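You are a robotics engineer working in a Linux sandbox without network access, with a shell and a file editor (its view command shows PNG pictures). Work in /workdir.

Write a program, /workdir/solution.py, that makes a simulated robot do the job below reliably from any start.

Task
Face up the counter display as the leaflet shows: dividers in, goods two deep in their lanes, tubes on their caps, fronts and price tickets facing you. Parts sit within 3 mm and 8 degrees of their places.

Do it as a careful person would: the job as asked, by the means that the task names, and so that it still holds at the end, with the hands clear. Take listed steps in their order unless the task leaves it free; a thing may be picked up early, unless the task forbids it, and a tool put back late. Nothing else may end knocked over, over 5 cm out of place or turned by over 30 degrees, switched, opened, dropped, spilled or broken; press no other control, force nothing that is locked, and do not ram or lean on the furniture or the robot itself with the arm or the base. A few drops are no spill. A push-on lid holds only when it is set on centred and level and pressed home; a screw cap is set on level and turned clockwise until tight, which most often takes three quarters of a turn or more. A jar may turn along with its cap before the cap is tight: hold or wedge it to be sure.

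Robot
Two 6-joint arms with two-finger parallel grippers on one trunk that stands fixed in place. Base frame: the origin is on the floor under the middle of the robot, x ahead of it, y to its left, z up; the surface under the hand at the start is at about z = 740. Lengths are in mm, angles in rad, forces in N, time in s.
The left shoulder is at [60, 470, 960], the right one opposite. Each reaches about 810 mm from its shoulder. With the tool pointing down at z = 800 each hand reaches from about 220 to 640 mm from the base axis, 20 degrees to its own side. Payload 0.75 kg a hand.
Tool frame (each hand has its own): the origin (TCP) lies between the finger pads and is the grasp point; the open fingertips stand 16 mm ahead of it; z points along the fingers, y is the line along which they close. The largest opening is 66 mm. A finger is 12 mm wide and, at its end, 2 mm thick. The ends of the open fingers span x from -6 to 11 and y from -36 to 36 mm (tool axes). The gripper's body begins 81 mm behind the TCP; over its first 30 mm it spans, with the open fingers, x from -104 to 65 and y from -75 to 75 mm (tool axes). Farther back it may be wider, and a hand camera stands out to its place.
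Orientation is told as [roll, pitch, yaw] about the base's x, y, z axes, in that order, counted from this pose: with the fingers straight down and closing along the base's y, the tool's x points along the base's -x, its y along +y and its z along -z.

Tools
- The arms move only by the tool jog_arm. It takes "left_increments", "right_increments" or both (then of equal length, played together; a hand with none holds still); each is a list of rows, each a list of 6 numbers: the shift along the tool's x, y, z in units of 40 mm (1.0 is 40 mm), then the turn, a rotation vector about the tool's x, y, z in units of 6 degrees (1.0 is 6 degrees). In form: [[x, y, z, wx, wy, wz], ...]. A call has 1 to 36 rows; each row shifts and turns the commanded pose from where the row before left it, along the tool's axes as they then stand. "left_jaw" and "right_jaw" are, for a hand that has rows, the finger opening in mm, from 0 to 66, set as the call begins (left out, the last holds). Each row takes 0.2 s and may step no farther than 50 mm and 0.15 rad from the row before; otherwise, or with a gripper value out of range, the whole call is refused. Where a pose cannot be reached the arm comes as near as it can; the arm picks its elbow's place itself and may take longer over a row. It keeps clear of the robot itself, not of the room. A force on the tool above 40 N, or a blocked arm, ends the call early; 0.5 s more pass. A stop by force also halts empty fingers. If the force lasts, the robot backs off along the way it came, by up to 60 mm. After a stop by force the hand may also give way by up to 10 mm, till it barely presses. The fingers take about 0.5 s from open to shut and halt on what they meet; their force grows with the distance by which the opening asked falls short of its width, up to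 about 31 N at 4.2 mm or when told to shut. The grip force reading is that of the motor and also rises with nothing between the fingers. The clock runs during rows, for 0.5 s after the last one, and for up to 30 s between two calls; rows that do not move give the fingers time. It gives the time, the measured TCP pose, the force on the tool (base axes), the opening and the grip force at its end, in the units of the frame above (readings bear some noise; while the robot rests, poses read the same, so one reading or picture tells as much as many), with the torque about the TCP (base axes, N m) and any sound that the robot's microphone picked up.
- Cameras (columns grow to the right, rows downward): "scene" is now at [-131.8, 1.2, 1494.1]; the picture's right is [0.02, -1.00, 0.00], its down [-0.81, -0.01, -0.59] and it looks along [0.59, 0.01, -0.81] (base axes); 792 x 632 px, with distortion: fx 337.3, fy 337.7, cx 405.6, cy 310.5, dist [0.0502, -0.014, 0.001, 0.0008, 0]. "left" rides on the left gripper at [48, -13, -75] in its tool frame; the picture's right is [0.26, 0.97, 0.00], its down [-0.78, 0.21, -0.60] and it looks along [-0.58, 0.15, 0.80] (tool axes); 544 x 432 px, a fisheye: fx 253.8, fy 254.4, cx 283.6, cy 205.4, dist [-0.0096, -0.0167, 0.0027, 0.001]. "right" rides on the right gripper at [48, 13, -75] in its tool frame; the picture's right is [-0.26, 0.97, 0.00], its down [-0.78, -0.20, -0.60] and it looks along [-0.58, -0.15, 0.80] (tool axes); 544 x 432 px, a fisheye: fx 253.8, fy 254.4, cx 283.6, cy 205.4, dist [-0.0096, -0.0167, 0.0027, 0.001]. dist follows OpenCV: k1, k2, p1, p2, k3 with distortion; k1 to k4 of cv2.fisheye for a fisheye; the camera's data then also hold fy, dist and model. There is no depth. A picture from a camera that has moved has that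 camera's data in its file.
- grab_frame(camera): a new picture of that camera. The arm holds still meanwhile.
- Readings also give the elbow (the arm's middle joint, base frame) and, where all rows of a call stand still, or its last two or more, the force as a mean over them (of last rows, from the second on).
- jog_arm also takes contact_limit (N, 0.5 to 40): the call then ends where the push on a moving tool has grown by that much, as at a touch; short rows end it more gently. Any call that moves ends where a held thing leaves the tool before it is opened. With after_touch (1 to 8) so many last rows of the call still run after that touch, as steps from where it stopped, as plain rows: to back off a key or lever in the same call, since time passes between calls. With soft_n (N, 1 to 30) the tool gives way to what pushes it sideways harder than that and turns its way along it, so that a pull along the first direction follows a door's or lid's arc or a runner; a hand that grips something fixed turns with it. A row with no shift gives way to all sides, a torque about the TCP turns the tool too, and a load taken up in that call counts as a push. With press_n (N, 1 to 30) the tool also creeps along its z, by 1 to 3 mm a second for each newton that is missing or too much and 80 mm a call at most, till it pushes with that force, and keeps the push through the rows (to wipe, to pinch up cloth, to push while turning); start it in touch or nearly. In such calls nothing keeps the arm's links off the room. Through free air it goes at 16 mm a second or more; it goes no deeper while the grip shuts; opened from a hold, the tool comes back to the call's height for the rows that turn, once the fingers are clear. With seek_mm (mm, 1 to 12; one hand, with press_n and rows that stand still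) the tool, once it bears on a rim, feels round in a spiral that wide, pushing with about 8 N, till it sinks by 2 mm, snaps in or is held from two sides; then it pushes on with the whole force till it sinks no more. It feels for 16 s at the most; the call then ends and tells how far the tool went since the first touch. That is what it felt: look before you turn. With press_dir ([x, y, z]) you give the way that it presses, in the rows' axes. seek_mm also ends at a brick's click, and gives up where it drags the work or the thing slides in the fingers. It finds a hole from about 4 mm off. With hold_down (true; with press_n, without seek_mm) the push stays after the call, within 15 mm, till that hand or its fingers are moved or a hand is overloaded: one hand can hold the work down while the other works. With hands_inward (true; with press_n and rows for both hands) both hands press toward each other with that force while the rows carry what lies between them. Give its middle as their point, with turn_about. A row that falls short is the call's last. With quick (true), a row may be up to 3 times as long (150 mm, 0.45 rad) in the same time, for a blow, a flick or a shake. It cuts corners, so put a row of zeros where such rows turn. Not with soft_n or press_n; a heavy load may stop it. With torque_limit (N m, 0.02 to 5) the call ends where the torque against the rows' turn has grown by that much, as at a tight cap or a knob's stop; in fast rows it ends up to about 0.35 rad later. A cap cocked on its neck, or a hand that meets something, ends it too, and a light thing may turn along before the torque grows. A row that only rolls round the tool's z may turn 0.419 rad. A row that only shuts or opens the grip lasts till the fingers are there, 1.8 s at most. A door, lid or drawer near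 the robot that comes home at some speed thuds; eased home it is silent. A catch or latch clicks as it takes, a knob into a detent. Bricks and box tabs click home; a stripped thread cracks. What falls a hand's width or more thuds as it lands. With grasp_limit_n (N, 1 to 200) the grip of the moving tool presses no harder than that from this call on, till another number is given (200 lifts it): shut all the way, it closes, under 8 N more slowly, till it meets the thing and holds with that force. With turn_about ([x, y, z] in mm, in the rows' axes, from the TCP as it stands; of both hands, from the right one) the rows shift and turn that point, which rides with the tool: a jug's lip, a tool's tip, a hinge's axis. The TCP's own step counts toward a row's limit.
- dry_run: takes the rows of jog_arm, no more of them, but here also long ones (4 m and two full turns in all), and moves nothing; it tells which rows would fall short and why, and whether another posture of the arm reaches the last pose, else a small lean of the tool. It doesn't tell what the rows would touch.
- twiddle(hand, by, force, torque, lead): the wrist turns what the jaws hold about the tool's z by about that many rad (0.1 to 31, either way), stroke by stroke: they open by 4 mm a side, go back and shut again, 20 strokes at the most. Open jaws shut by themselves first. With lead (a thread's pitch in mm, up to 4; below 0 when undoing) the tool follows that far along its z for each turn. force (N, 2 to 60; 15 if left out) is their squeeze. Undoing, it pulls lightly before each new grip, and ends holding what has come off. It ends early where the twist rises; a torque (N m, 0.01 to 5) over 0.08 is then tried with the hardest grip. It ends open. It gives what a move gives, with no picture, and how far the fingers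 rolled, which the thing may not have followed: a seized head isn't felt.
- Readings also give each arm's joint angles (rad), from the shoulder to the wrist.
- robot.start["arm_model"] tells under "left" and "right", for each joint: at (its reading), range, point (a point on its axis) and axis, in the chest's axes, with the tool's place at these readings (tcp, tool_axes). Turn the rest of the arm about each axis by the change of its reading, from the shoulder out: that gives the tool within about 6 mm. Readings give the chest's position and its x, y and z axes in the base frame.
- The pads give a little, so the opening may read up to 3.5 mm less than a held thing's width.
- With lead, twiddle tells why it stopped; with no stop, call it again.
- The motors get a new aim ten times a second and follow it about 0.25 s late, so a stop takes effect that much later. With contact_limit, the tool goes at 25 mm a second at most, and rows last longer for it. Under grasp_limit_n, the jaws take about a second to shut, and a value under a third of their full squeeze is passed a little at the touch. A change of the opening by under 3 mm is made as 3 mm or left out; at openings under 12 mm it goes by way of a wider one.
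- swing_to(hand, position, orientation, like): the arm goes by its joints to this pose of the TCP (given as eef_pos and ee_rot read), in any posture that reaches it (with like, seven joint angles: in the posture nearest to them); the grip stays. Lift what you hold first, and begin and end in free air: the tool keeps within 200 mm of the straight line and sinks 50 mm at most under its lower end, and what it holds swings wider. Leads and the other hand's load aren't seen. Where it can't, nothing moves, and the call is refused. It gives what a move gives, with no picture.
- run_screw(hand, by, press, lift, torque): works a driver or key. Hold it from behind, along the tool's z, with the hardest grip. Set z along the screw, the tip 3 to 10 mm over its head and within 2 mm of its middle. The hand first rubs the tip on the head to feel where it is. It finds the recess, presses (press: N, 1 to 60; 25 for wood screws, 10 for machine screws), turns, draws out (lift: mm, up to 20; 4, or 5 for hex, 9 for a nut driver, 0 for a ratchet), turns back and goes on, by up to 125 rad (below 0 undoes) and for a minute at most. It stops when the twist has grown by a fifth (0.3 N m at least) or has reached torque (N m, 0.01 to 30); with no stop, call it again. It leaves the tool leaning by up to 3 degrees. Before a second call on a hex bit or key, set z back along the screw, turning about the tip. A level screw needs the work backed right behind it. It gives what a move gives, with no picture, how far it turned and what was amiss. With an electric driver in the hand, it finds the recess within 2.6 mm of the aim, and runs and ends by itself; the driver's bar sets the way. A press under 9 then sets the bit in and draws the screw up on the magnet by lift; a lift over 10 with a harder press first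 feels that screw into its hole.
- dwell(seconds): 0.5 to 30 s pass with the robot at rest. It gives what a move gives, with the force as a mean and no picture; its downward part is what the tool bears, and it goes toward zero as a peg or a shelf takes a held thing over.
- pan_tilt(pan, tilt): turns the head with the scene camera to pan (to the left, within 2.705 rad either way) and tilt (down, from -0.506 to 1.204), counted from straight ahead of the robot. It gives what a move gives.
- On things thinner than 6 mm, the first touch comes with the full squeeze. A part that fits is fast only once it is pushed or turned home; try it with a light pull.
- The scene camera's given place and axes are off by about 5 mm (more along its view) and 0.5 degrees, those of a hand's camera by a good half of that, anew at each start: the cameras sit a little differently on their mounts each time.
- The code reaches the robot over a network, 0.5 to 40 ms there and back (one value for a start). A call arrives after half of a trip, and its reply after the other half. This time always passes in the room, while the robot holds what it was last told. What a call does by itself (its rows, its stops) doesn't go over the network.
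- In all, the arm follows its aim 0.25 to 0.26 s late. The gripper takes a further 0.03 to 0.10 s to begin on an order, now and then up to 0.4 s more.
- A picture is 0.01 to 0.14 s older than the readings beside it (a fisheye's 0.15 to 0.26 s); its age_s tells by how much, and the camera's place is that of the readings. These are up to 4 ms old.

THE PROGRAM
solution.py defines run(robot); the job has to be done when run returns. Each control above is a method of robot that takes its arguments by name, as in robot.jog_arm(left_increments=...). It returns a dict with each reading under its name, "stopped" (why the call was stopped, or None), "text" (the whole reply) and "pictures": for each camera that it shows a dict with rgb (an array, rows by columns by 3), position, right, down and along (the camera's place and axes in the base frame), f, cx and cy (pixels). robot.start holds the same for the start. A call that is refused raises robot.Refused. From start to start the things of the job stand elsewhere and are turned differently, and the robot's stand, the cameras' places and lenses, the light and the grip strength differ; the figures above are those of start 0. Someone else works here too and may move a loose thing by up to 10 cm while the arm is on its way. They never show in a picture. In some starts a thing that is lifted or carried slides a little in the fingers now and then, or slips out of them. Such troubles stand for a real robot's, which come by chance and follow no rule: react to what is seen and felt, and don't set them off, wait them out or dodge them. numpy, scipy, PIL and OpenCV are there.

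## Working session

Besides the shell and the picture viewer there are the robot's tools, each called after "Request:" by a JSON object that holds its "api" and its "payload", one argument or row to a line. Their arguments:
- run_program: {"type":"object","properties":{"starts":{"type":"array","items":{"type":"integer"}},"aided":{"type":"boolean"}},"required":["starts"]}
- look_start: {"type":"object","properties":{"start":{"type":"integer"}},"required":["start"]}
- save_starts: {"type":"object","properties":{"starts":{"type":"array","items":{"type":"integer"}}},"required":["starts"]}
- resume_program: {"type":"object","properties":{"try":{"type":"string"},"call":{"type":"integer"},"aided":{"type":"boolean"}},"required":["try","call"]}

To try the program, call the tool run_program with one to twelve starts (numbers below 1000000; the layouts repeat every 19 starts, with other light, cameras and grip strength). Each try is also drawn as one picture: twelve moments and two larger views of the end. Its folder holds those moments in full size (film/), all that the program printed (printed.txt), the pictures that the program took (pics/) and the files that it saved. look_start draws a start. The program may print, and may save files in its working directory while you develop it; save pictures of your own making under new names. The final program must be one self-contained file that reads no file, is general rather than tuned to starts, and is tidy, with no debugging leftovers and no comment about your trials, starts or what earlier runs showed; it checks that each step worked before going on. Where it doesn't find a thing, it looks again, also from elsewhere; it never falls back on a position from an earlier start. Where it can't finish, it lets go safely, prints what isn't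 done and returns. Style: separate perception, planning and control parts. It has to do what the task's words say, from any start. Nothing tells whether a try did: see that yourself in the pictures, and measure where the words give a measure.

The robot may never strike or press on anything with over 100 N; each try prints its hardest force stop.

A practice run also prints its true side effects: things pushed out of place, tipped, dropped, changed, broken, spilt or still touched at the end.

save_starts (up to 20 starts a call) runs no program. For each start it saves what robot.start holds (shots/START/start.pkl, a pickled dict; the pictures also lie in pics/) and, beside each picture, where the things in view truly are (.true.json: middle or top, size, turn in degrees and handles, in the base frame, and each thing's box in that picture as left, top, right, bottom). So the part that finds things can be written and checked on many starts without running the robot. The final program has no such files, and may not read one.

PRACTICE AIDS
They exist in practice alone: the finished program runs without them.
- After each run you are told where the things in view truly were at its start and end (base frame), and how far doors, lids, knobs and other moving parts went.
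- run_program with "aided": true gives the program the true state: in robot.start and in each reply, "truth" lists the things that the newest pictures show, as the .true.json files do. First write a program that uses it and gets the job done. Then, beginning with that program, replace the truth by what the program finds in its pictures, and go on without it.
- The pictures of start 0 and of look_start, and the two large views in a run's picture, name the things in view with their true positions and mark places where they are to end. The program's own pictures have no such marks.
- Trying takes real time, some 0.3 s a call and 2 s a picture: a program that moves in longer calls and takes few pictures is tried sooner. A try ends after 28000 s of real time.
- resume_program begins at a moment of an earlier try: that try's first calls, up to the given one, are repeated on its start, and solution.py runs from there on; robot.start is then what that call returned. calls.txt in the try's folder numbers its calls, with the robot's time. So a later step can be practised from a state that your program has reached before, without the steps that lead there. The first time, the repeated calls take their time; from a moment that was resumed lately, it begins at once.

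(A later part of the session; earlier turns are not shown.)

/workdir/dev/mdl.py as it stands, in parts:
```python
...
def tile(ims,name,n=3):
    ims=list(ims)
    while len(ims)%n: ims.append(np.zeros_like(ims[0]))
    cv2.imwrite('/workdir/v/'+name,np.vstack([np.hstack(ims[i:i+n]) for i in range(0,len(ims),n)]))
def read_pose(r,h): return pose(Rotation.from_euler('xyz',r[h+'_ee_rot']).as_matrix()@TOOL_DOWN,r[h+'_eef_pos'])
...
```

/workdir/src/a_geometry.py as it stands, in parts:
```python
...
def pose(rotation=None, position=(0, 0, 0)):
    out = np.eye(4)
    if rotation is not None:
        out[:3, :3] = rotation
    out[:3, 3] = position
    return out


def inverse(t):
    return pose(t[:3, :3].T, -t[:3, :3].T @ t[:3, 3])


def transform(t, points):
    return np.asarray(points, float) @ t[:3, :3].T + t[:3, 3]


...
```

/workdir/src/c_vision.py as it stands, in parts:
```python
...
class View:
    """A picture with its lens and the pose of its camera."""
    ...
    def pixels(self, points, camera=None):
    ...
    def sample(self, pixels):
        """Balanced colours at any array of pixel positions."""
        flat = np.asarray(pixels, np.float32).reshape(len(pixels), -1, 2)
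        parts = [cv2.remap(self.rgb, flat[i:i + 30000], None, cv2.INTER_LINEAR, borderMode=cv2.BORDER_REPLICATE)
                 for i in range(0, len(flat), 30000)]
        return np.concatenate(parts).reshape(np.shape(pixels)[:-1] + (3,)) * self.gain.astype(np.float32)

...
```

View /workdir/start0/pics/000_scene.png

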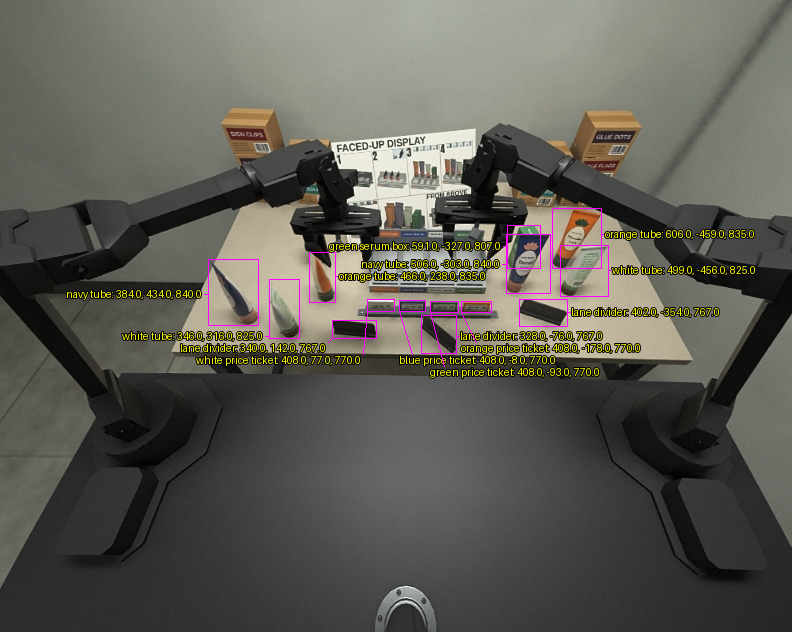

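```bash
cd /workdir; ls v runs/004_start18 runs/004_start18/pics | head -150; cat shots/0/pics/*scene.true.json | head -60; python3 -c "
import pickle
d=pickle.load(open('shots/0/start.pkl','rb'))
print(d.keys()); print(d['arm_model']); print({k:v for k,v in d['pictures']['left'].items() if k!='rgb'})"
```

```text
runs/004_start18:
calls.txt
film
film.png
log.pkl
pics
printed.txt
solution.py

runs/004_start18/pics:
000_left.json
000_left.png
000_right.json
000_right.png
000_scene.json
000_scene.png
004_left.json
004_left.png
006_left.json
006_left.png
008_left.json
008_left.png
011_left.json
011_left.png
013_left.json
013_left.png
016_left.json
016_left.png
018_left.json
018_left.png
021_left.json
021_left.png
025_right.json
025_right.png
027_right.json
027_right.png
029_right.json
029_right.png
031_right.json
031_right.png
034_right.json
034_right.png
036_right.json
036_right.png
038_right.json
038_right.png
040_right.json
040_right.png
043_right.json
043_right.png
045_right.json
045_right.png
047_right.json
047_right.png
049_right.json
049_right.png
052_right.json
052_right.png
054_right.json
054_right.png
056_right.json
056_right.png
058_right.json
058_right.png
061_right.json
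061_right.png
063_right.json
063_right.png
065_right.json
065_right.png
067_right.json
067_right.png
070_right.json
070_right.png
072_right.json
072_right.png
074_right.json
074_right.png
077_right.json
077_right.png
079_right.json
079_right.png
081_right.json
081_right.png
083_right.json
083_right.png
086_right.json
086_right.png
088_right.json
088_right.png

v:
a.png
all0.png
all1.png
b.png
truth.txt
{"time_s": 0.0, "things": [{"name": "lane divider", "centre": [340.0, 142.0, 767.0], "size": [16.0, 110.0, 55.0], "yaw": -6.0, "tilt": 0, "foot_top_z": [740.0, 795.0], "box": [332, 320, 376, 338]}, {"name": "lane divider", "centre": [328.0, -76.0, 767.0], "size": [16.0, 110.0, 55.0], "yaw": 135.0, "tilt": 0, "foot_top_z": [740.0, 795.0], "box": [421, 315, 456, 353]}, {"name": "lane divider", "centre": [402.0, -354.0, 767.0], "size": [16.0, 110.0, 55.0], "yaw": -23.0, "tilt": 0, "foot_top_z": [740.0, 795.0], "box": [519, 299, 567, 326]}, {"name": "orange tube", "centre": [466.0, 238.0, 835.0], "size": [67.0, 47.0, 190.0], "yaw": 28.0, "tilt": 0, "foot_top_z": [740.0, 930.0], "box": [309, 252, 335, 302]}, {"name": "orange tube", "centre": [606.0, -459.0, 835.0], "size": [67.0, 47.0, 190.0], "yaw": -111.0, "tilt": 0, "foot_top_z": [740.0, 930.0], "box": [552, 208, 601, 268]}, {"name": "orange price ticket", "centre": [408.0, -178.0, 770.0], "size": [70.0, 5.0, 52.0], "yaw": -90.0, "tilt": 0, "foot_top_z": [744.0, 796.0], "box": [461, 301, 491, 312]}, {"name": "navy tube", "centre": [506.0, -303.0, 840.0], "size": [70.0, 47.0, 200.0], "yaw": -92.0, "tilt": 0, "foot_top_z": [740.0, 940.0], "box": [506, 234, 550, 293]}, {"name": "navy tube", "centre": [384.0, 434.0, 840.0], "size": [70.0, 47.0, 200.0], "yaw": -134.0, "tilt": 0, "foot_top_z": [740.0, 940.0], "box": [208, 259, 258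, 325]}, {"name": "blue price ticket", "centre": [408.0, -8.0, 770.0], "size": [70.0, 5.0, 52.0], "yaw": -90.0, "tilt": 0, "foot_top_z": [744.0, 796.0], "box": [399, 300, 425, 311]}, {"name": "white tube", "centre": [346.0, 316.0, 825.0], "size": [66.0, 47.0, 170.0], "yaw": -166.0, "tilt": 0, "foot_top_z": [740.0, 910.0], "box": [269, 279, 299, 338]}, {"name": "white tube", "centre": [499.0, -456.0, 825.0], "size": [66.0, 47.0, 170.0], "yaw": 97.0, "tilt": 0, "foot_top_z": [740.0, 910.0], "box": [560, 245, 608, 296]}, {"name": "white price ticket", "centre": [408.0, 77.0, 770.0], "size": [70.0, 5.0, 52.0], "yaw": -90.0, "tilt": 0, "foot_top_z": [744.0, 796.0], "box": [367, 299, 394, 311]}, {"name": "green serum box", "centre": [591.0, -327.0, 807.0], "size": [50.0, 44.0, 135.0], "yaw": -168.0, "tilt": 0, "foot_top_z": [740.0, 875.0], "box": [507, 225, 540, 268]}, {"name": "green serum box", "centre": [612.0, 288.0, 807.0], "size": [50.0, 44.0, 135.0], "yaw": 22.0, "tilt": 0, "foot_top_z": [740.0, 875.0]}, {"name": "green price ticket", "centre": [408.0, -93.0, 770.0], "size": [70.0, 5.0, 52.0], "yaw": -90.0, "tilt": 0, "foot_top_z": [744.0, 796.0], "box": [430, 301, 458, 312]}]}dict_keys(['stopped', 'text', 't', 'left_eef_pos', 'left_ee_rot', 'left_force', 'left_moment', 'left_finger_gap', 'left_grasp_force', 'left_joint angles', 'left_elbow', 'right_eef_pos', 'right_ee_rot', 'right_force', 'right_moment', 'right_finger_gap', 'right_grasp_force', 'right_joint angles', 'right_elbow', 'chest position', 'chest axes', 'head pan, tilt', 'pictures', 'arm_model'])
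{'left': {'at': [0.89989, 0.26529, 0.0, 1.31336, 0.00105, 1.57621, 0.89815], 'range': [[-3.05433, 3.05433], [-1.81514, 1.22173], [0.0, 0.0], [0.03491, 3.10669], [-3.05433, 3.05433], [-1.8326, 2.19911], [-3.05433, 3.05433]], 'point': [[60.0, 470.0, -48.0], [60.0, 470.0, 0.0], [60.0, 470.0, 0.0], [144.6, 363.4, 273.9], [269.0, 206.8, 272.3], [331.1, 128.4, 271.5], [330.2, 129.5, 166.8]], 'axis': [[0.0, 0.0, -1.0], [0.7832, 0.6217, 0.0], [0.0, 0.0, 0.0], [0.7832, 0.6217, 0.0], [-0.6217, 0.7832, 0.0079], [0.7832, 0.6217, -0.001], [0.009, -0.0097, 0.9999]], 'slides': [False, False, False, False, False, False, False], 'tcp': [329.4, 130.4, 71.8], 'tool_axes': [[-1.0, 0.0009, 0.0082], [0.001, 1.0, 0.0097], [-0.0082, 0.0097, -0.9999]]}, 'right': {'at': [0.91333, 0.33353, 0.0, 1.15925, -0.00035, 1.66208, 0.91193], 'range': [[-3.05433, 3.05433], [-1.81514, 1.22173], [0.0, 0.0], [0.03491, 3.10669], [-3.05433, 3.05433], [-1.8326, 2.19911], [-3.05433, 3.05433]], 'point': [[60.0, -470.0, -48.1], [60.0, -470.0, 0.0], [60.0, -470.0, 0.0], [154.4, -347.7, 264.0], [276.3, -189.9, 279.6], [337.2, -111.0, 287.4], [336.4, -112.1, 182.6]], 'axis': [[0.0, 0.0, 1.0], [-0.7915, 0.6111, 0.0], [0.0, 0.0, 0.0], [-0.7915, 0.6111, 0.0], [0.6093, 0.7891, 0.078], [-0.7915, 0.6111, -0.0004], [-0.0078, -0.0107, -0.9999]], 'slides': [False, False, False, False, False, False, False], 'tcp': [335.7, -113.1, 87.6], 'tool_axes': [[-1.0, -0.0005, 0.007], [-0.0005, 0.9999, -0.0107], [-0.007, -0.0107, -0.9999]]}}
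{'position': array([ 281.2,  117. , 1107.1]), 'right': array([-0.2542,  0.9671,  0.0101]), 'down': array([0.7813, 0.1991, 0.5915]), 'along': array([ 0.5701,  0.1583, -0.8062]), 'f': 253.8, 'cx': 283.6, 'cy': 205.4, 'fy': 254.4, 'dist': array([-0.0096, -0.0167,  0.0027,  0.001 ]), 'model': 'fisheye', 'age_s': 0.225}
```

```bash
cd /workdir; python3 -c "
import cv2,numpy as np
fs=['025','031','036','040','045','052','061','072','081']
ims=[cv2.imread(f'runs/004_start18/pics/{f}_right.png') for f in fs]
ims=[i[::-1,::-1] for i in ims]
cv2.imwrite('v/a.png',np.vstack([np.hstack(ims[i:i+3]) for i in (0,3,6)]))
p=np.load('dev/plan2.npy'); print(p.shape,p.dtype)
"; cat v/truth.txt | awk 'NR>48' | grep -v ticket | cut -c1-80 | sed 's/\[[0-9., ]*\] \([-0-9.]*\) 0 *$/\1/' | tr -s ' ' | tr '\n' ';' | sed 's/lane divider/D/g; s/green serum box/G/g; s/navy tube/N/g; s/orange tube/O/g; s/white tube/W/g; s/\.0//g; s/---/\n/g'
```

```text
(920, 1600, 3) float64

 3; G [426, -256, 807] -117; G [451, 503, 807] -103; D [300, 331, 767] 133; D [327, -159, 767] 15; D [398, 132, 767] 0; N [402, 321, 840] -87; N [546, -304, 840] 123; O [289, 432, 835] -45; O [661, -116, 835] 108; W [366, -420, 825] -25; W [637, 301, 825] 97;
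 4; G [378, -295, 807] -90; G [390, 609, 807] 43; D [276, 94, 767] 12; D [306, -191, 767] -63; D [403, 158, 767] -19; N [402, 346, 840] 76; N [593, -164, 840] -84; O [405, 484, 835] -67; O [473, -146, 835] 2; W [549, 372, 825] -27; W [625, 0, 825] 143;
 5; G [473, -438, 807] 119; G [506, 337, 807] -129; D [344, -185, 767] -136; D [351, 35, 767] -171; D [368, -503, 767] 27; N [491, 245, 840] 29; N [643, -427, 840] 64; O [413, 144, 835] 36; O [687, -306, 835] -177; W [524, -562, 825] 122; W [633, 128, 825] 42;
 6; G [360, 333, 807] -74; G [391, -380, 807] -100; D [339, 11, 767] -50; D [340, 151, 767] 156; D [356, -108, 767] 33; N [451, -125, 840] -86; N [594, 315, 840] -92; O [496, 178, 835] -13; O [545, -554, 835] -78; W [513, -420, 825] 95; W [526, 418, 825] -71;
 7; G [604, -5, 807] -122; G [669, -418, 807] 80; D [305, -153, 767] -1; D [308, -427, 767] 4; D [407, -48, 767] -170; N [574, 149, 840] -134; N [618, -336, 840] 8; O [420, 177, 835] -123; O [667, -560, 835] 36; W [316, -34, 825] 61; W [447, -568, 825] -34;
 8; G [417, -475, 807] -4; G [573, 290, 807] 152; D [355, -346, 767] -169; D [455, -134, 767] -174; D [491, 211, 767] -21; N [674, 74, 840] 151; N [677, -203, 840] 24; O [406, 313, 835] -131; O [503, -378, 835] -86; W [664, -316, 825] -5; W [672, 183, 825] -115;
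 9; G [294, 153, 807] -47; G [409, -471, 807] -173; D [314, -121, 767] 158; D [393, -337, 767] 118; D [400, -101, 767] 165; N [434, 315, 840] -137; N [664, -250, 840] 16; O [294, -305, 835] -82; O [313, 355, 835] -140; W [533, 172, 825] 21; W [562, -376, 825] -27;
 10; G [548, 393, 807] -105; G [654, -399, 807] 45; D [299, -265, 767] -176; D [333, -71, 767] -4; D [355, -198, 767] 7; N [384, -334, 840] -90; N [442, 453, 840] 108; O [395, -431, 835] 32; O [708, 257, 835] -3; W [454, 221, 825] -114; W [537, -360, 825] 50;
 11; G [445, 375, 807] 51; G [525, -450, 807] 69; D [344, -104, 767] -27; D [355, 55, 767] 10; D [412, -278, 767] -69; N [610, 342, 840] 115; N [611, -300, 840] -163; O [545, 149, 835] 155; O [617, -394, 835] 126; W [392, -356, 825] -87; W [628, 242, 825] 11;
 12; G [400, -171, 807] -173; G [660, 168, 807] 140; D [269, -79, 767] -10; D [293, 123, 767] -30; D [353, -407, 767] -43; N [516, 379, 840] -115; N [614, -267, 840] -142; O [355, 231, 835] -100; O [516, -398, 835] -169; W [422, -287, 825] 98; W [503, 199, 825] 145;
 13; G [346, 481, 807] -149; G [538, -462, 807] -175; D [328, 69, 767] -31; D [370, -185, 767] 178; D [455, 200, 767] -17; N [379, -327, 840] 45; N [583, 269, 840] -125; O [526, 473, 835] 123; O [559, -200, 835] -109; W [496, -311, 825] 21; W [682, 284, 825] -162;
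 14; G [360, -301, 807] 75; G [482, 584, 807] 166; D [291, 81, 767] 25; D [365, -164, 767] -166; D [537, 406, 767] 130; N [285, 573, 840] 114; N [497, -350, 840] -27; O [353, 437, 835] -172; O [621, -229, 835] 38; W [643, -80, 825] -113; W [699, 302, 825] 31;
 15; G [352, -297, 807] 145; G [420, 512, 807] -89; D [285, -36, 767] 151; D [290, 235, 767] 151; D [407, 74, 767] 6; N [370, -192, 840] 68; N [608, 478, 840] 30; O [610, 348, 835] -36; O [640, -167, 835] 59; W [444, 414, 825] -75; W [638, -2, 825] 75;
 16; G [393, -302, 807] 141; G [410, 513, 807] 157; D [298, 219, 767] 6; D [322, -135, 767] 115; D [444, -175, 767] 133; N [461, 425, 840] -9; N [570, -151, 840] 98; O [314, 369, 835] -160; O [596, -304, 835] 139; W [299, -284, 825] 45; W [680, 372, 825] 145;
 17; G [400, -285, 807] -122; G [504, 530, 807] 113; D [312, 258, 767] 19; D [401, 97, 767] -4; D [430, -134, 767] 138; N [329, 500, 840] -40; N [683, -354, 840] 24; O [341, 373, 835] -106; O [529, -292, 835] 121; W [316, -196, 825] 19; W [716, 352, 825] -56;
 18; G [285, -397, 807] -105; G [352, 339, 807] 106; D [274, -5, 767] -168; D [284, -185, 767] 22; D [497, -513, 767] -11; N [377, 185, 840] 25; N [540, -412, 840] -7; O [340, -585, 835] 46; O [524, 86, 835] 6; W [422, -396, 825] -141; W [629, 65, 825] -135;
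```

View /workdir/v/a.png

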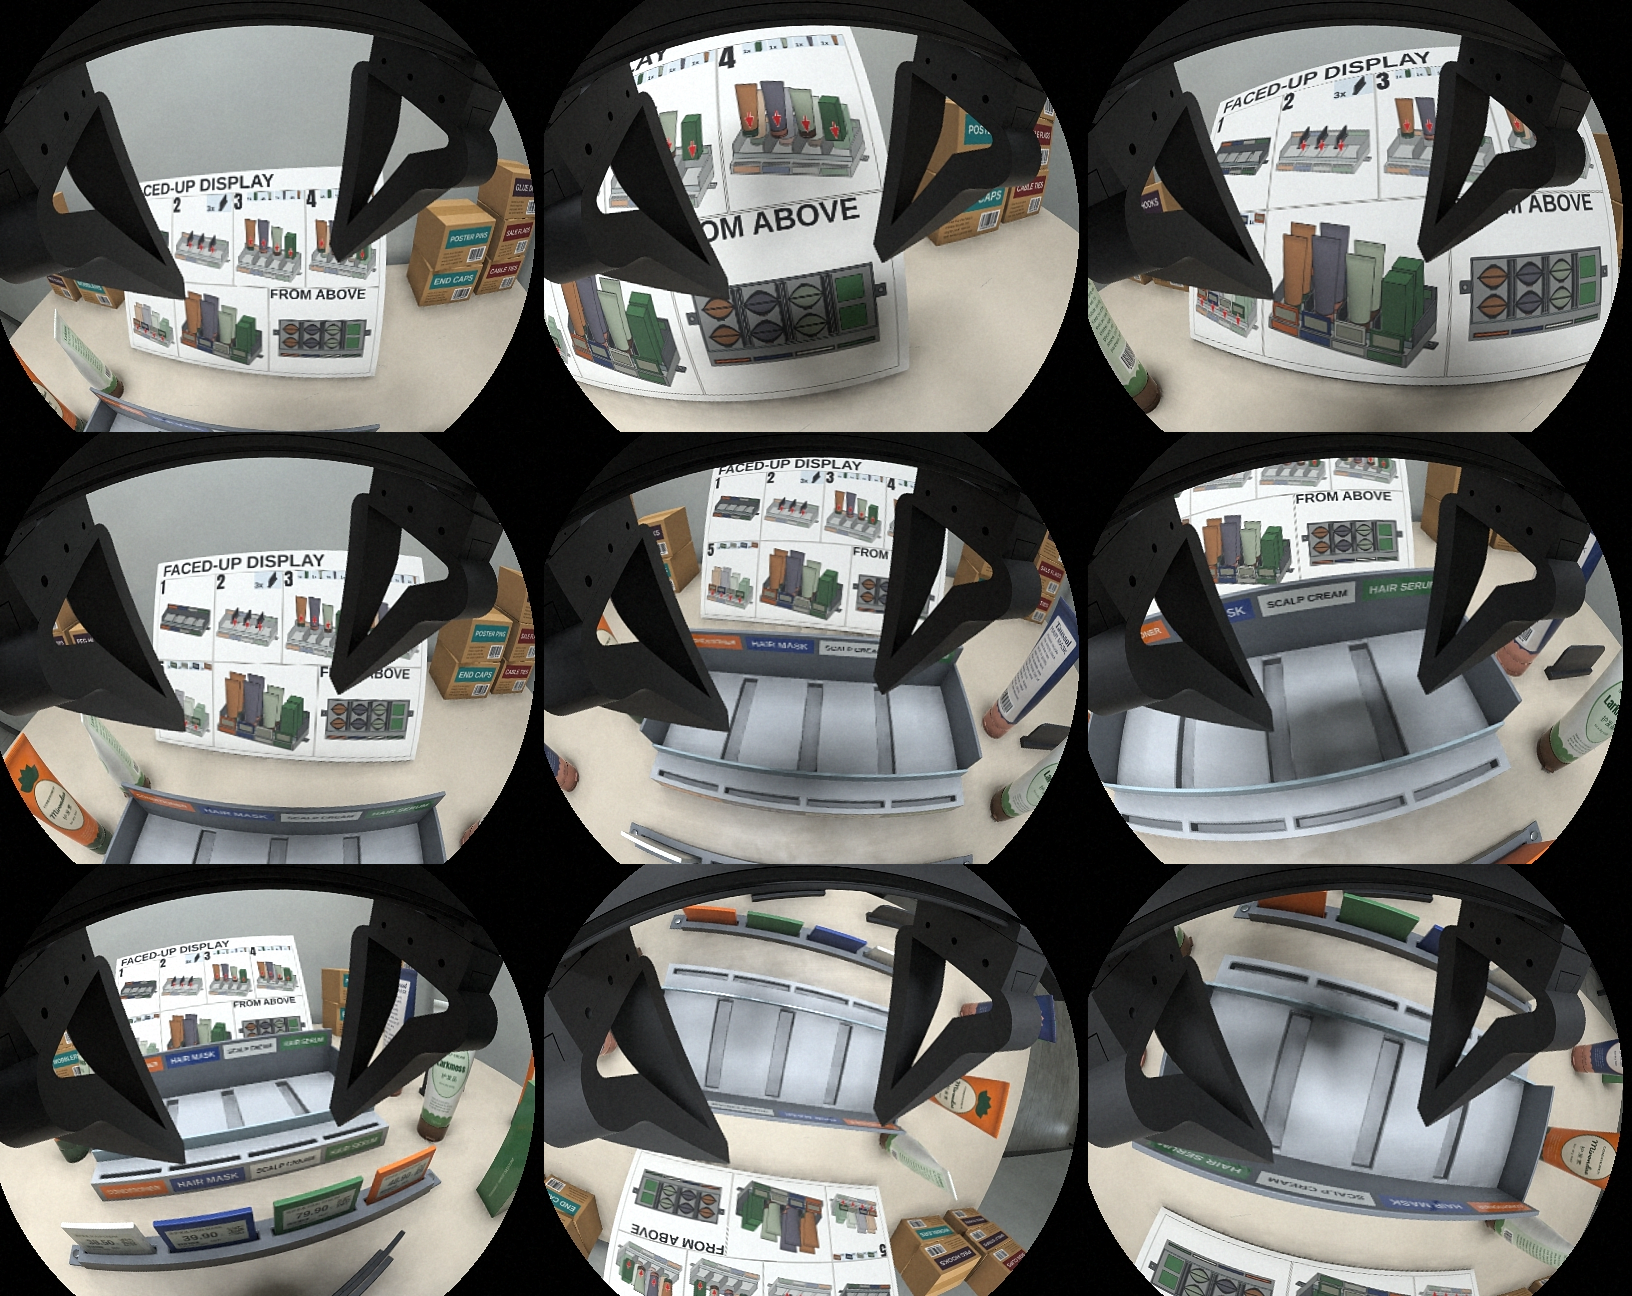

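```bash
cd /workdir; python3 -c "
import cv2,numpy as np
fs=['004','006','008','011','013','016','018','021']
ims=[cv2.imread(f'runs/004_start18/pics/{f}_left.png') for f in fs]
ims=[(255*(i/255.)**.55).astype(np.uint8) for i in ims]+[np.zeros_like(ims[0])]
cv2.imwrite('v/a.png',np.vstack([np.hstack(ims[i:i+3]) for i in (0,3,6)]))
"; cat dev/an4.py dev/e3.py; head -30 runs/005_start0/calls.txt; grep swing runs/004_start18/calls.txt | head
```

```text
exec(open('mdl.py').read())
l4=pickle.load(open('../runs/004_start18/log.pkl','rb')); l5=pickle.load(open('../runs/005_start0/log.pkl','rb'))
items=load_items([(18,[('right',r['pictures']['right'],r) for r in l4[15:]],(358,-150.5,740)),(0,[('right',e['pic'],e) for e in l5 if 'pic' in e],(408,-50.5,740))])
track_all(items)
f=lambda v,k=1:' '.join('%6.1f'%(x*k) for x in v)
for it in items:
    d=difference(it['true'],it['tool']); q=q6(it['r'],'right')
    a=min(ik('right',it['tool']),key=lambda x:np.abs(x-q).sum()); b=min(ik('right',it['true']) or [q],key=lambda x:np.abs(x-q).sum())
    print('%2d %.2f'%(it['start'],it['sup']),f(d[:3]),'|',f(d[3:],57.3),'| dq',f(b-a,1000),'| m',f(it['mount'][:3,3]),it['r'].get('tag',''))
def run(robot):
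    A = {h: Arm(robot, h) for h in ('left', 'right')}
    log = []
    def rec(tag, h, r, pic=False):
        e = {k: v for k, v in r.items() if k not in ('pictures', 'truth', 'text')}
        e.update(tag=tag, h=h, cmd=A[h].cmd.copy())
        if pic: e['pic'] = robot.grab_frame(camera=h)['pictures'][h]
        log.append(e)
    A['left'].go(P(250, 350, 1080))
    a = A['right']; h = 'right'
    a.go(P(420, -200, 1060, 30, 30))
    T0 = P(520, -70, 920, 50, 20, 180)
    rec('swing', h, swing(a, P(480, -100, 1040, 50, 20, 180)), True)
    rec('go', h, a.go(T0), True)
    for i in range(3): rec('dwell', h, robot.dwell(seconds=2))
    rec('zero', h, robot.jog_arm(right_increments=[[0]*6]*5), True)
    def mv(d, tag, pic=False):
        T = a.cmd.copy(); T[:3,3] += d; rec(tag, h, a.go(T), pic)
    for ax in (2, 1, 0):
        for sg in (1, -1):
            for i in range(10): mv(np.eye(3)[ax]*sg*3, 'step', i in (4, 9))
    for d in ([0,0,5],[0,0,-5],[3,0,0],[0,3,0],[0,0,30],[0,0,-30],[0,0,0], [0,-30,0], [0,30,0]):
        T = a.cmd.copy(); T[:3,3] += d
        try: rec('swing', h, swing(a, T), True)
        except robot.Refused as e: print('refused', e)
    rec('zero', h, robot.jog_arm(right_increments=[[0]*6]*3), True)
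    for i in range(3): mv([0,0,-3], 'step')
    q0 = ik(h, T0); q0 = min(q0, key=lambda x: np.abs(x-q6(a.last, h)).sum())
    up = q0.copy(); up[1] -= 0.08
    rec('go', h, a.go(fk(h, up)), True)
    for j in range(6):
        for d in (0.06, 0.045, 0.03, 0.015, 0, -0.06, -0.045, -0.03, -0.015, 0):
            q = up.copy(); q[j] += d
            rec('j%d' % j, h, a.go(fk(h, q), turn=0.03, step=10), d == 0)
    pickle.dump(log, open('log.pkl', 'wb'))
1 2.5 s jog_arm
2 4.7 s jog_arm
3 7.1 s swing_to
4 7.1 s grab_frame
5 8.8 s jog_arm
6 8.8 s grab_frame
7 11.3 s dwell
8 13.9 s dwell
9 16.4 s dwell
10 17.9 s jog_arm
11 17.9 s grab_frame
12 18.6 s jog_arm
13 19.3 s jog_arm
14 20.0 s jog_arm
15 20.7 s jog_arm
16 21.4 s jog_arm
17 21.4 s grab_frame
18 22.2 s jog_arm
19 22.9 s jog_arm
20 23.6 s jog_arm
21 24.3 s jog_arm
22 25.0 s jog_arm
23 25.0 s grab_frame
24 25.8 s jog_arm
25 26.5 s jog_arm
26 27.2 s jog_arm
27 27.9 s jog_arm
28 28.6 s jog_arm
29 28.6 s grab_frame
30 29.3 s jog_arm
61 71.2 s swing_to
```

View /workdir/v/a.png

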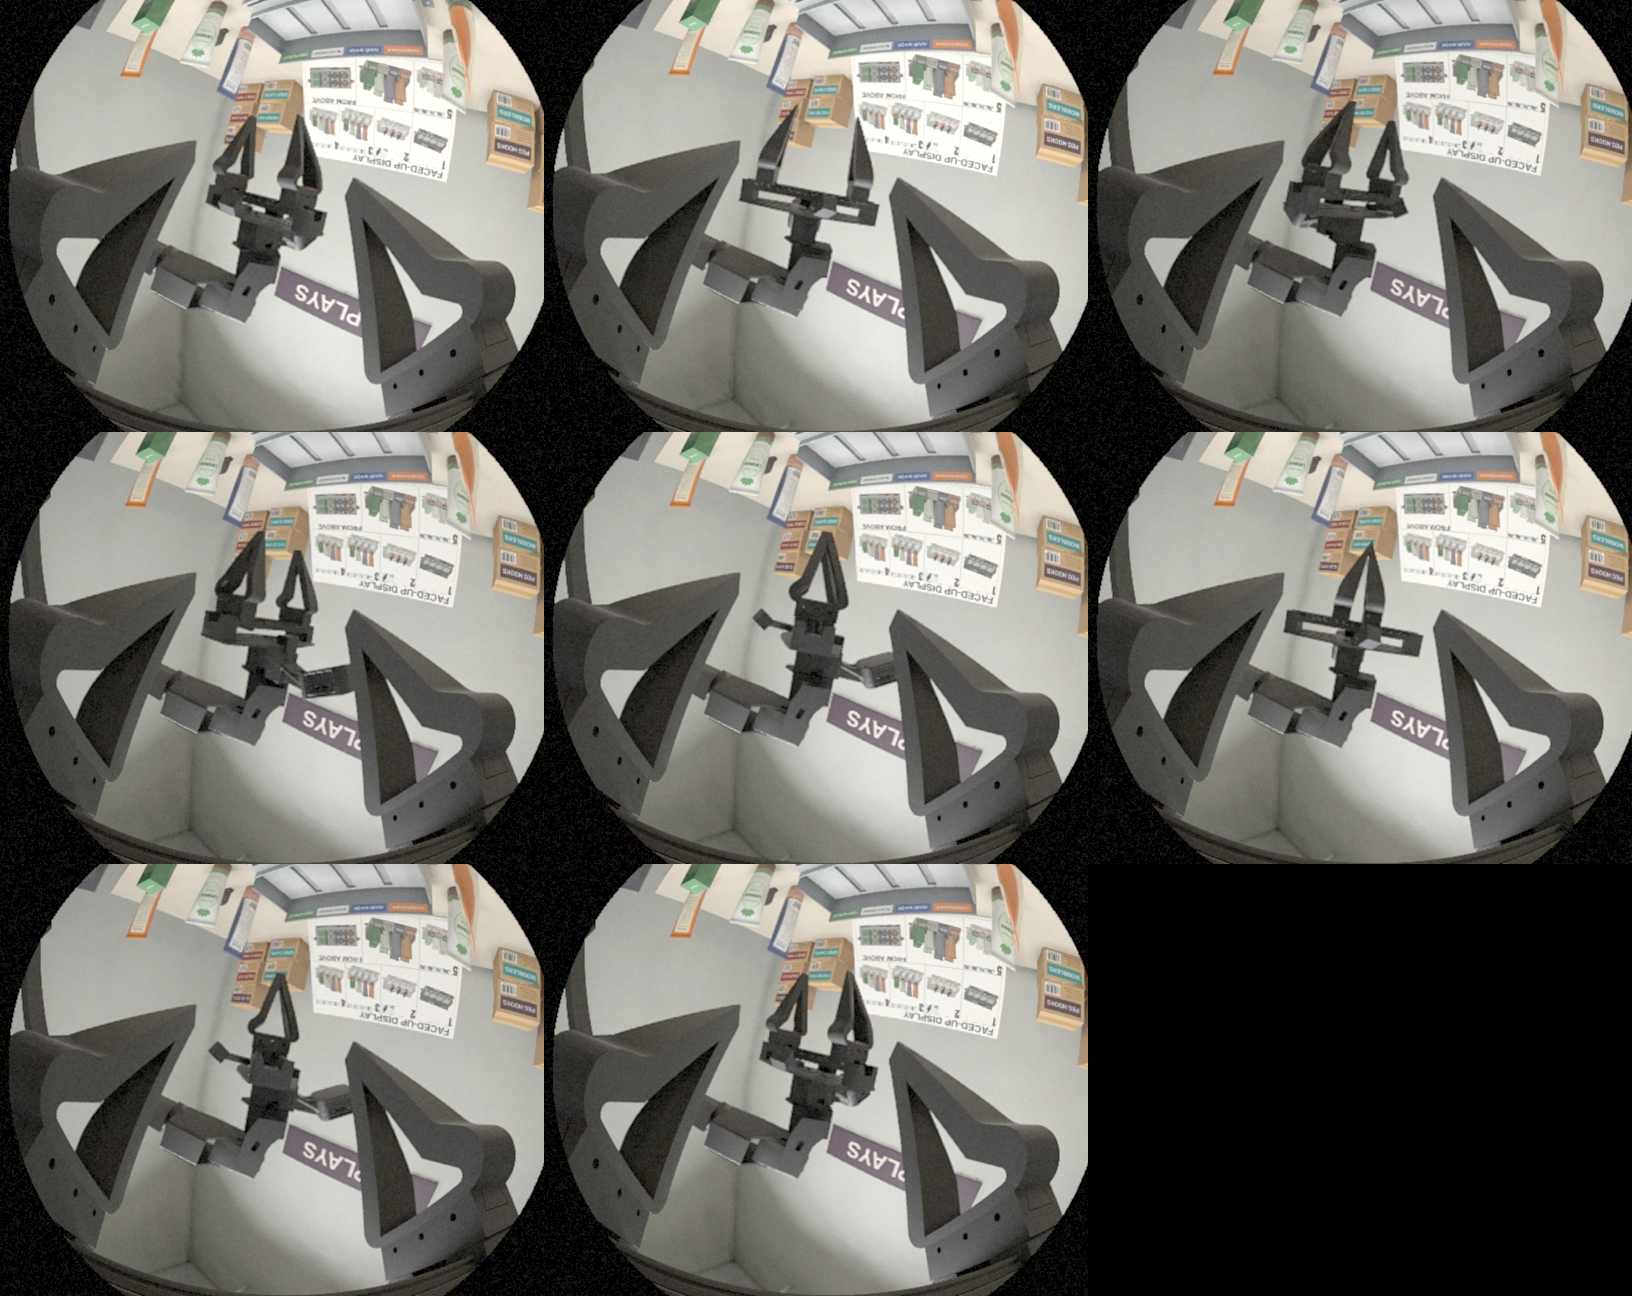

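```bash
cd /workdir/dev; cat > rect_hand.py <<'E'
exec(open('mdl.py').read())
l4=pickle.load(open('../runs/004_start18/log.pkl','rb'))
ims=[]
for i,ax in ((4,0),(6,0),(1,1),(5,1)):
    r=l4[i]; v=View(r['pictures']['left']); T=read_pose(r,'right')
    print(i,transform(inverse(T),v.pose[:3,3]), r['right_finger_gap'])
    s=2.2; U,Z=np.meshgrid(np.arange(-130,130,1/s),np.arange(50,-260,-1/s))
    X=np.zeros(U.shape+(3,)); X[...,ax]=U; X[...,2]=Z
    im=v.sample(v.pixels(transform(T,X)))[:,:,::-1]; im=(255*(im/255)**.5).astype(np.uint8).copy()
    for u in range(-120,130,20):
        x=int((u+130)*s); im[::4,x]=(0,0,255); cv2.putText(im,str(u),(x-12,12),0,.4,(0,0,255))
    for z in range(40,-260,-20):
        y=int((50-z)*s); im[y,::4]=(0,0,255); cv2.putText(im,str(z),(0,y),0,.4,(0,0,255))
    ims.append(im)
tile(ims,'a.png',2)
E
OMP_NUM_THREADS=1 python3 rect_hand.py
```

```text
4 [ 14.507 272.605 -64.636] 66.0
6 [ 17.162 273.144 -62.674] 0.0
1 [271.961 -13.1   -60.577] 66.0
5 [272.969 -14.069 -61.569] 0.0
```

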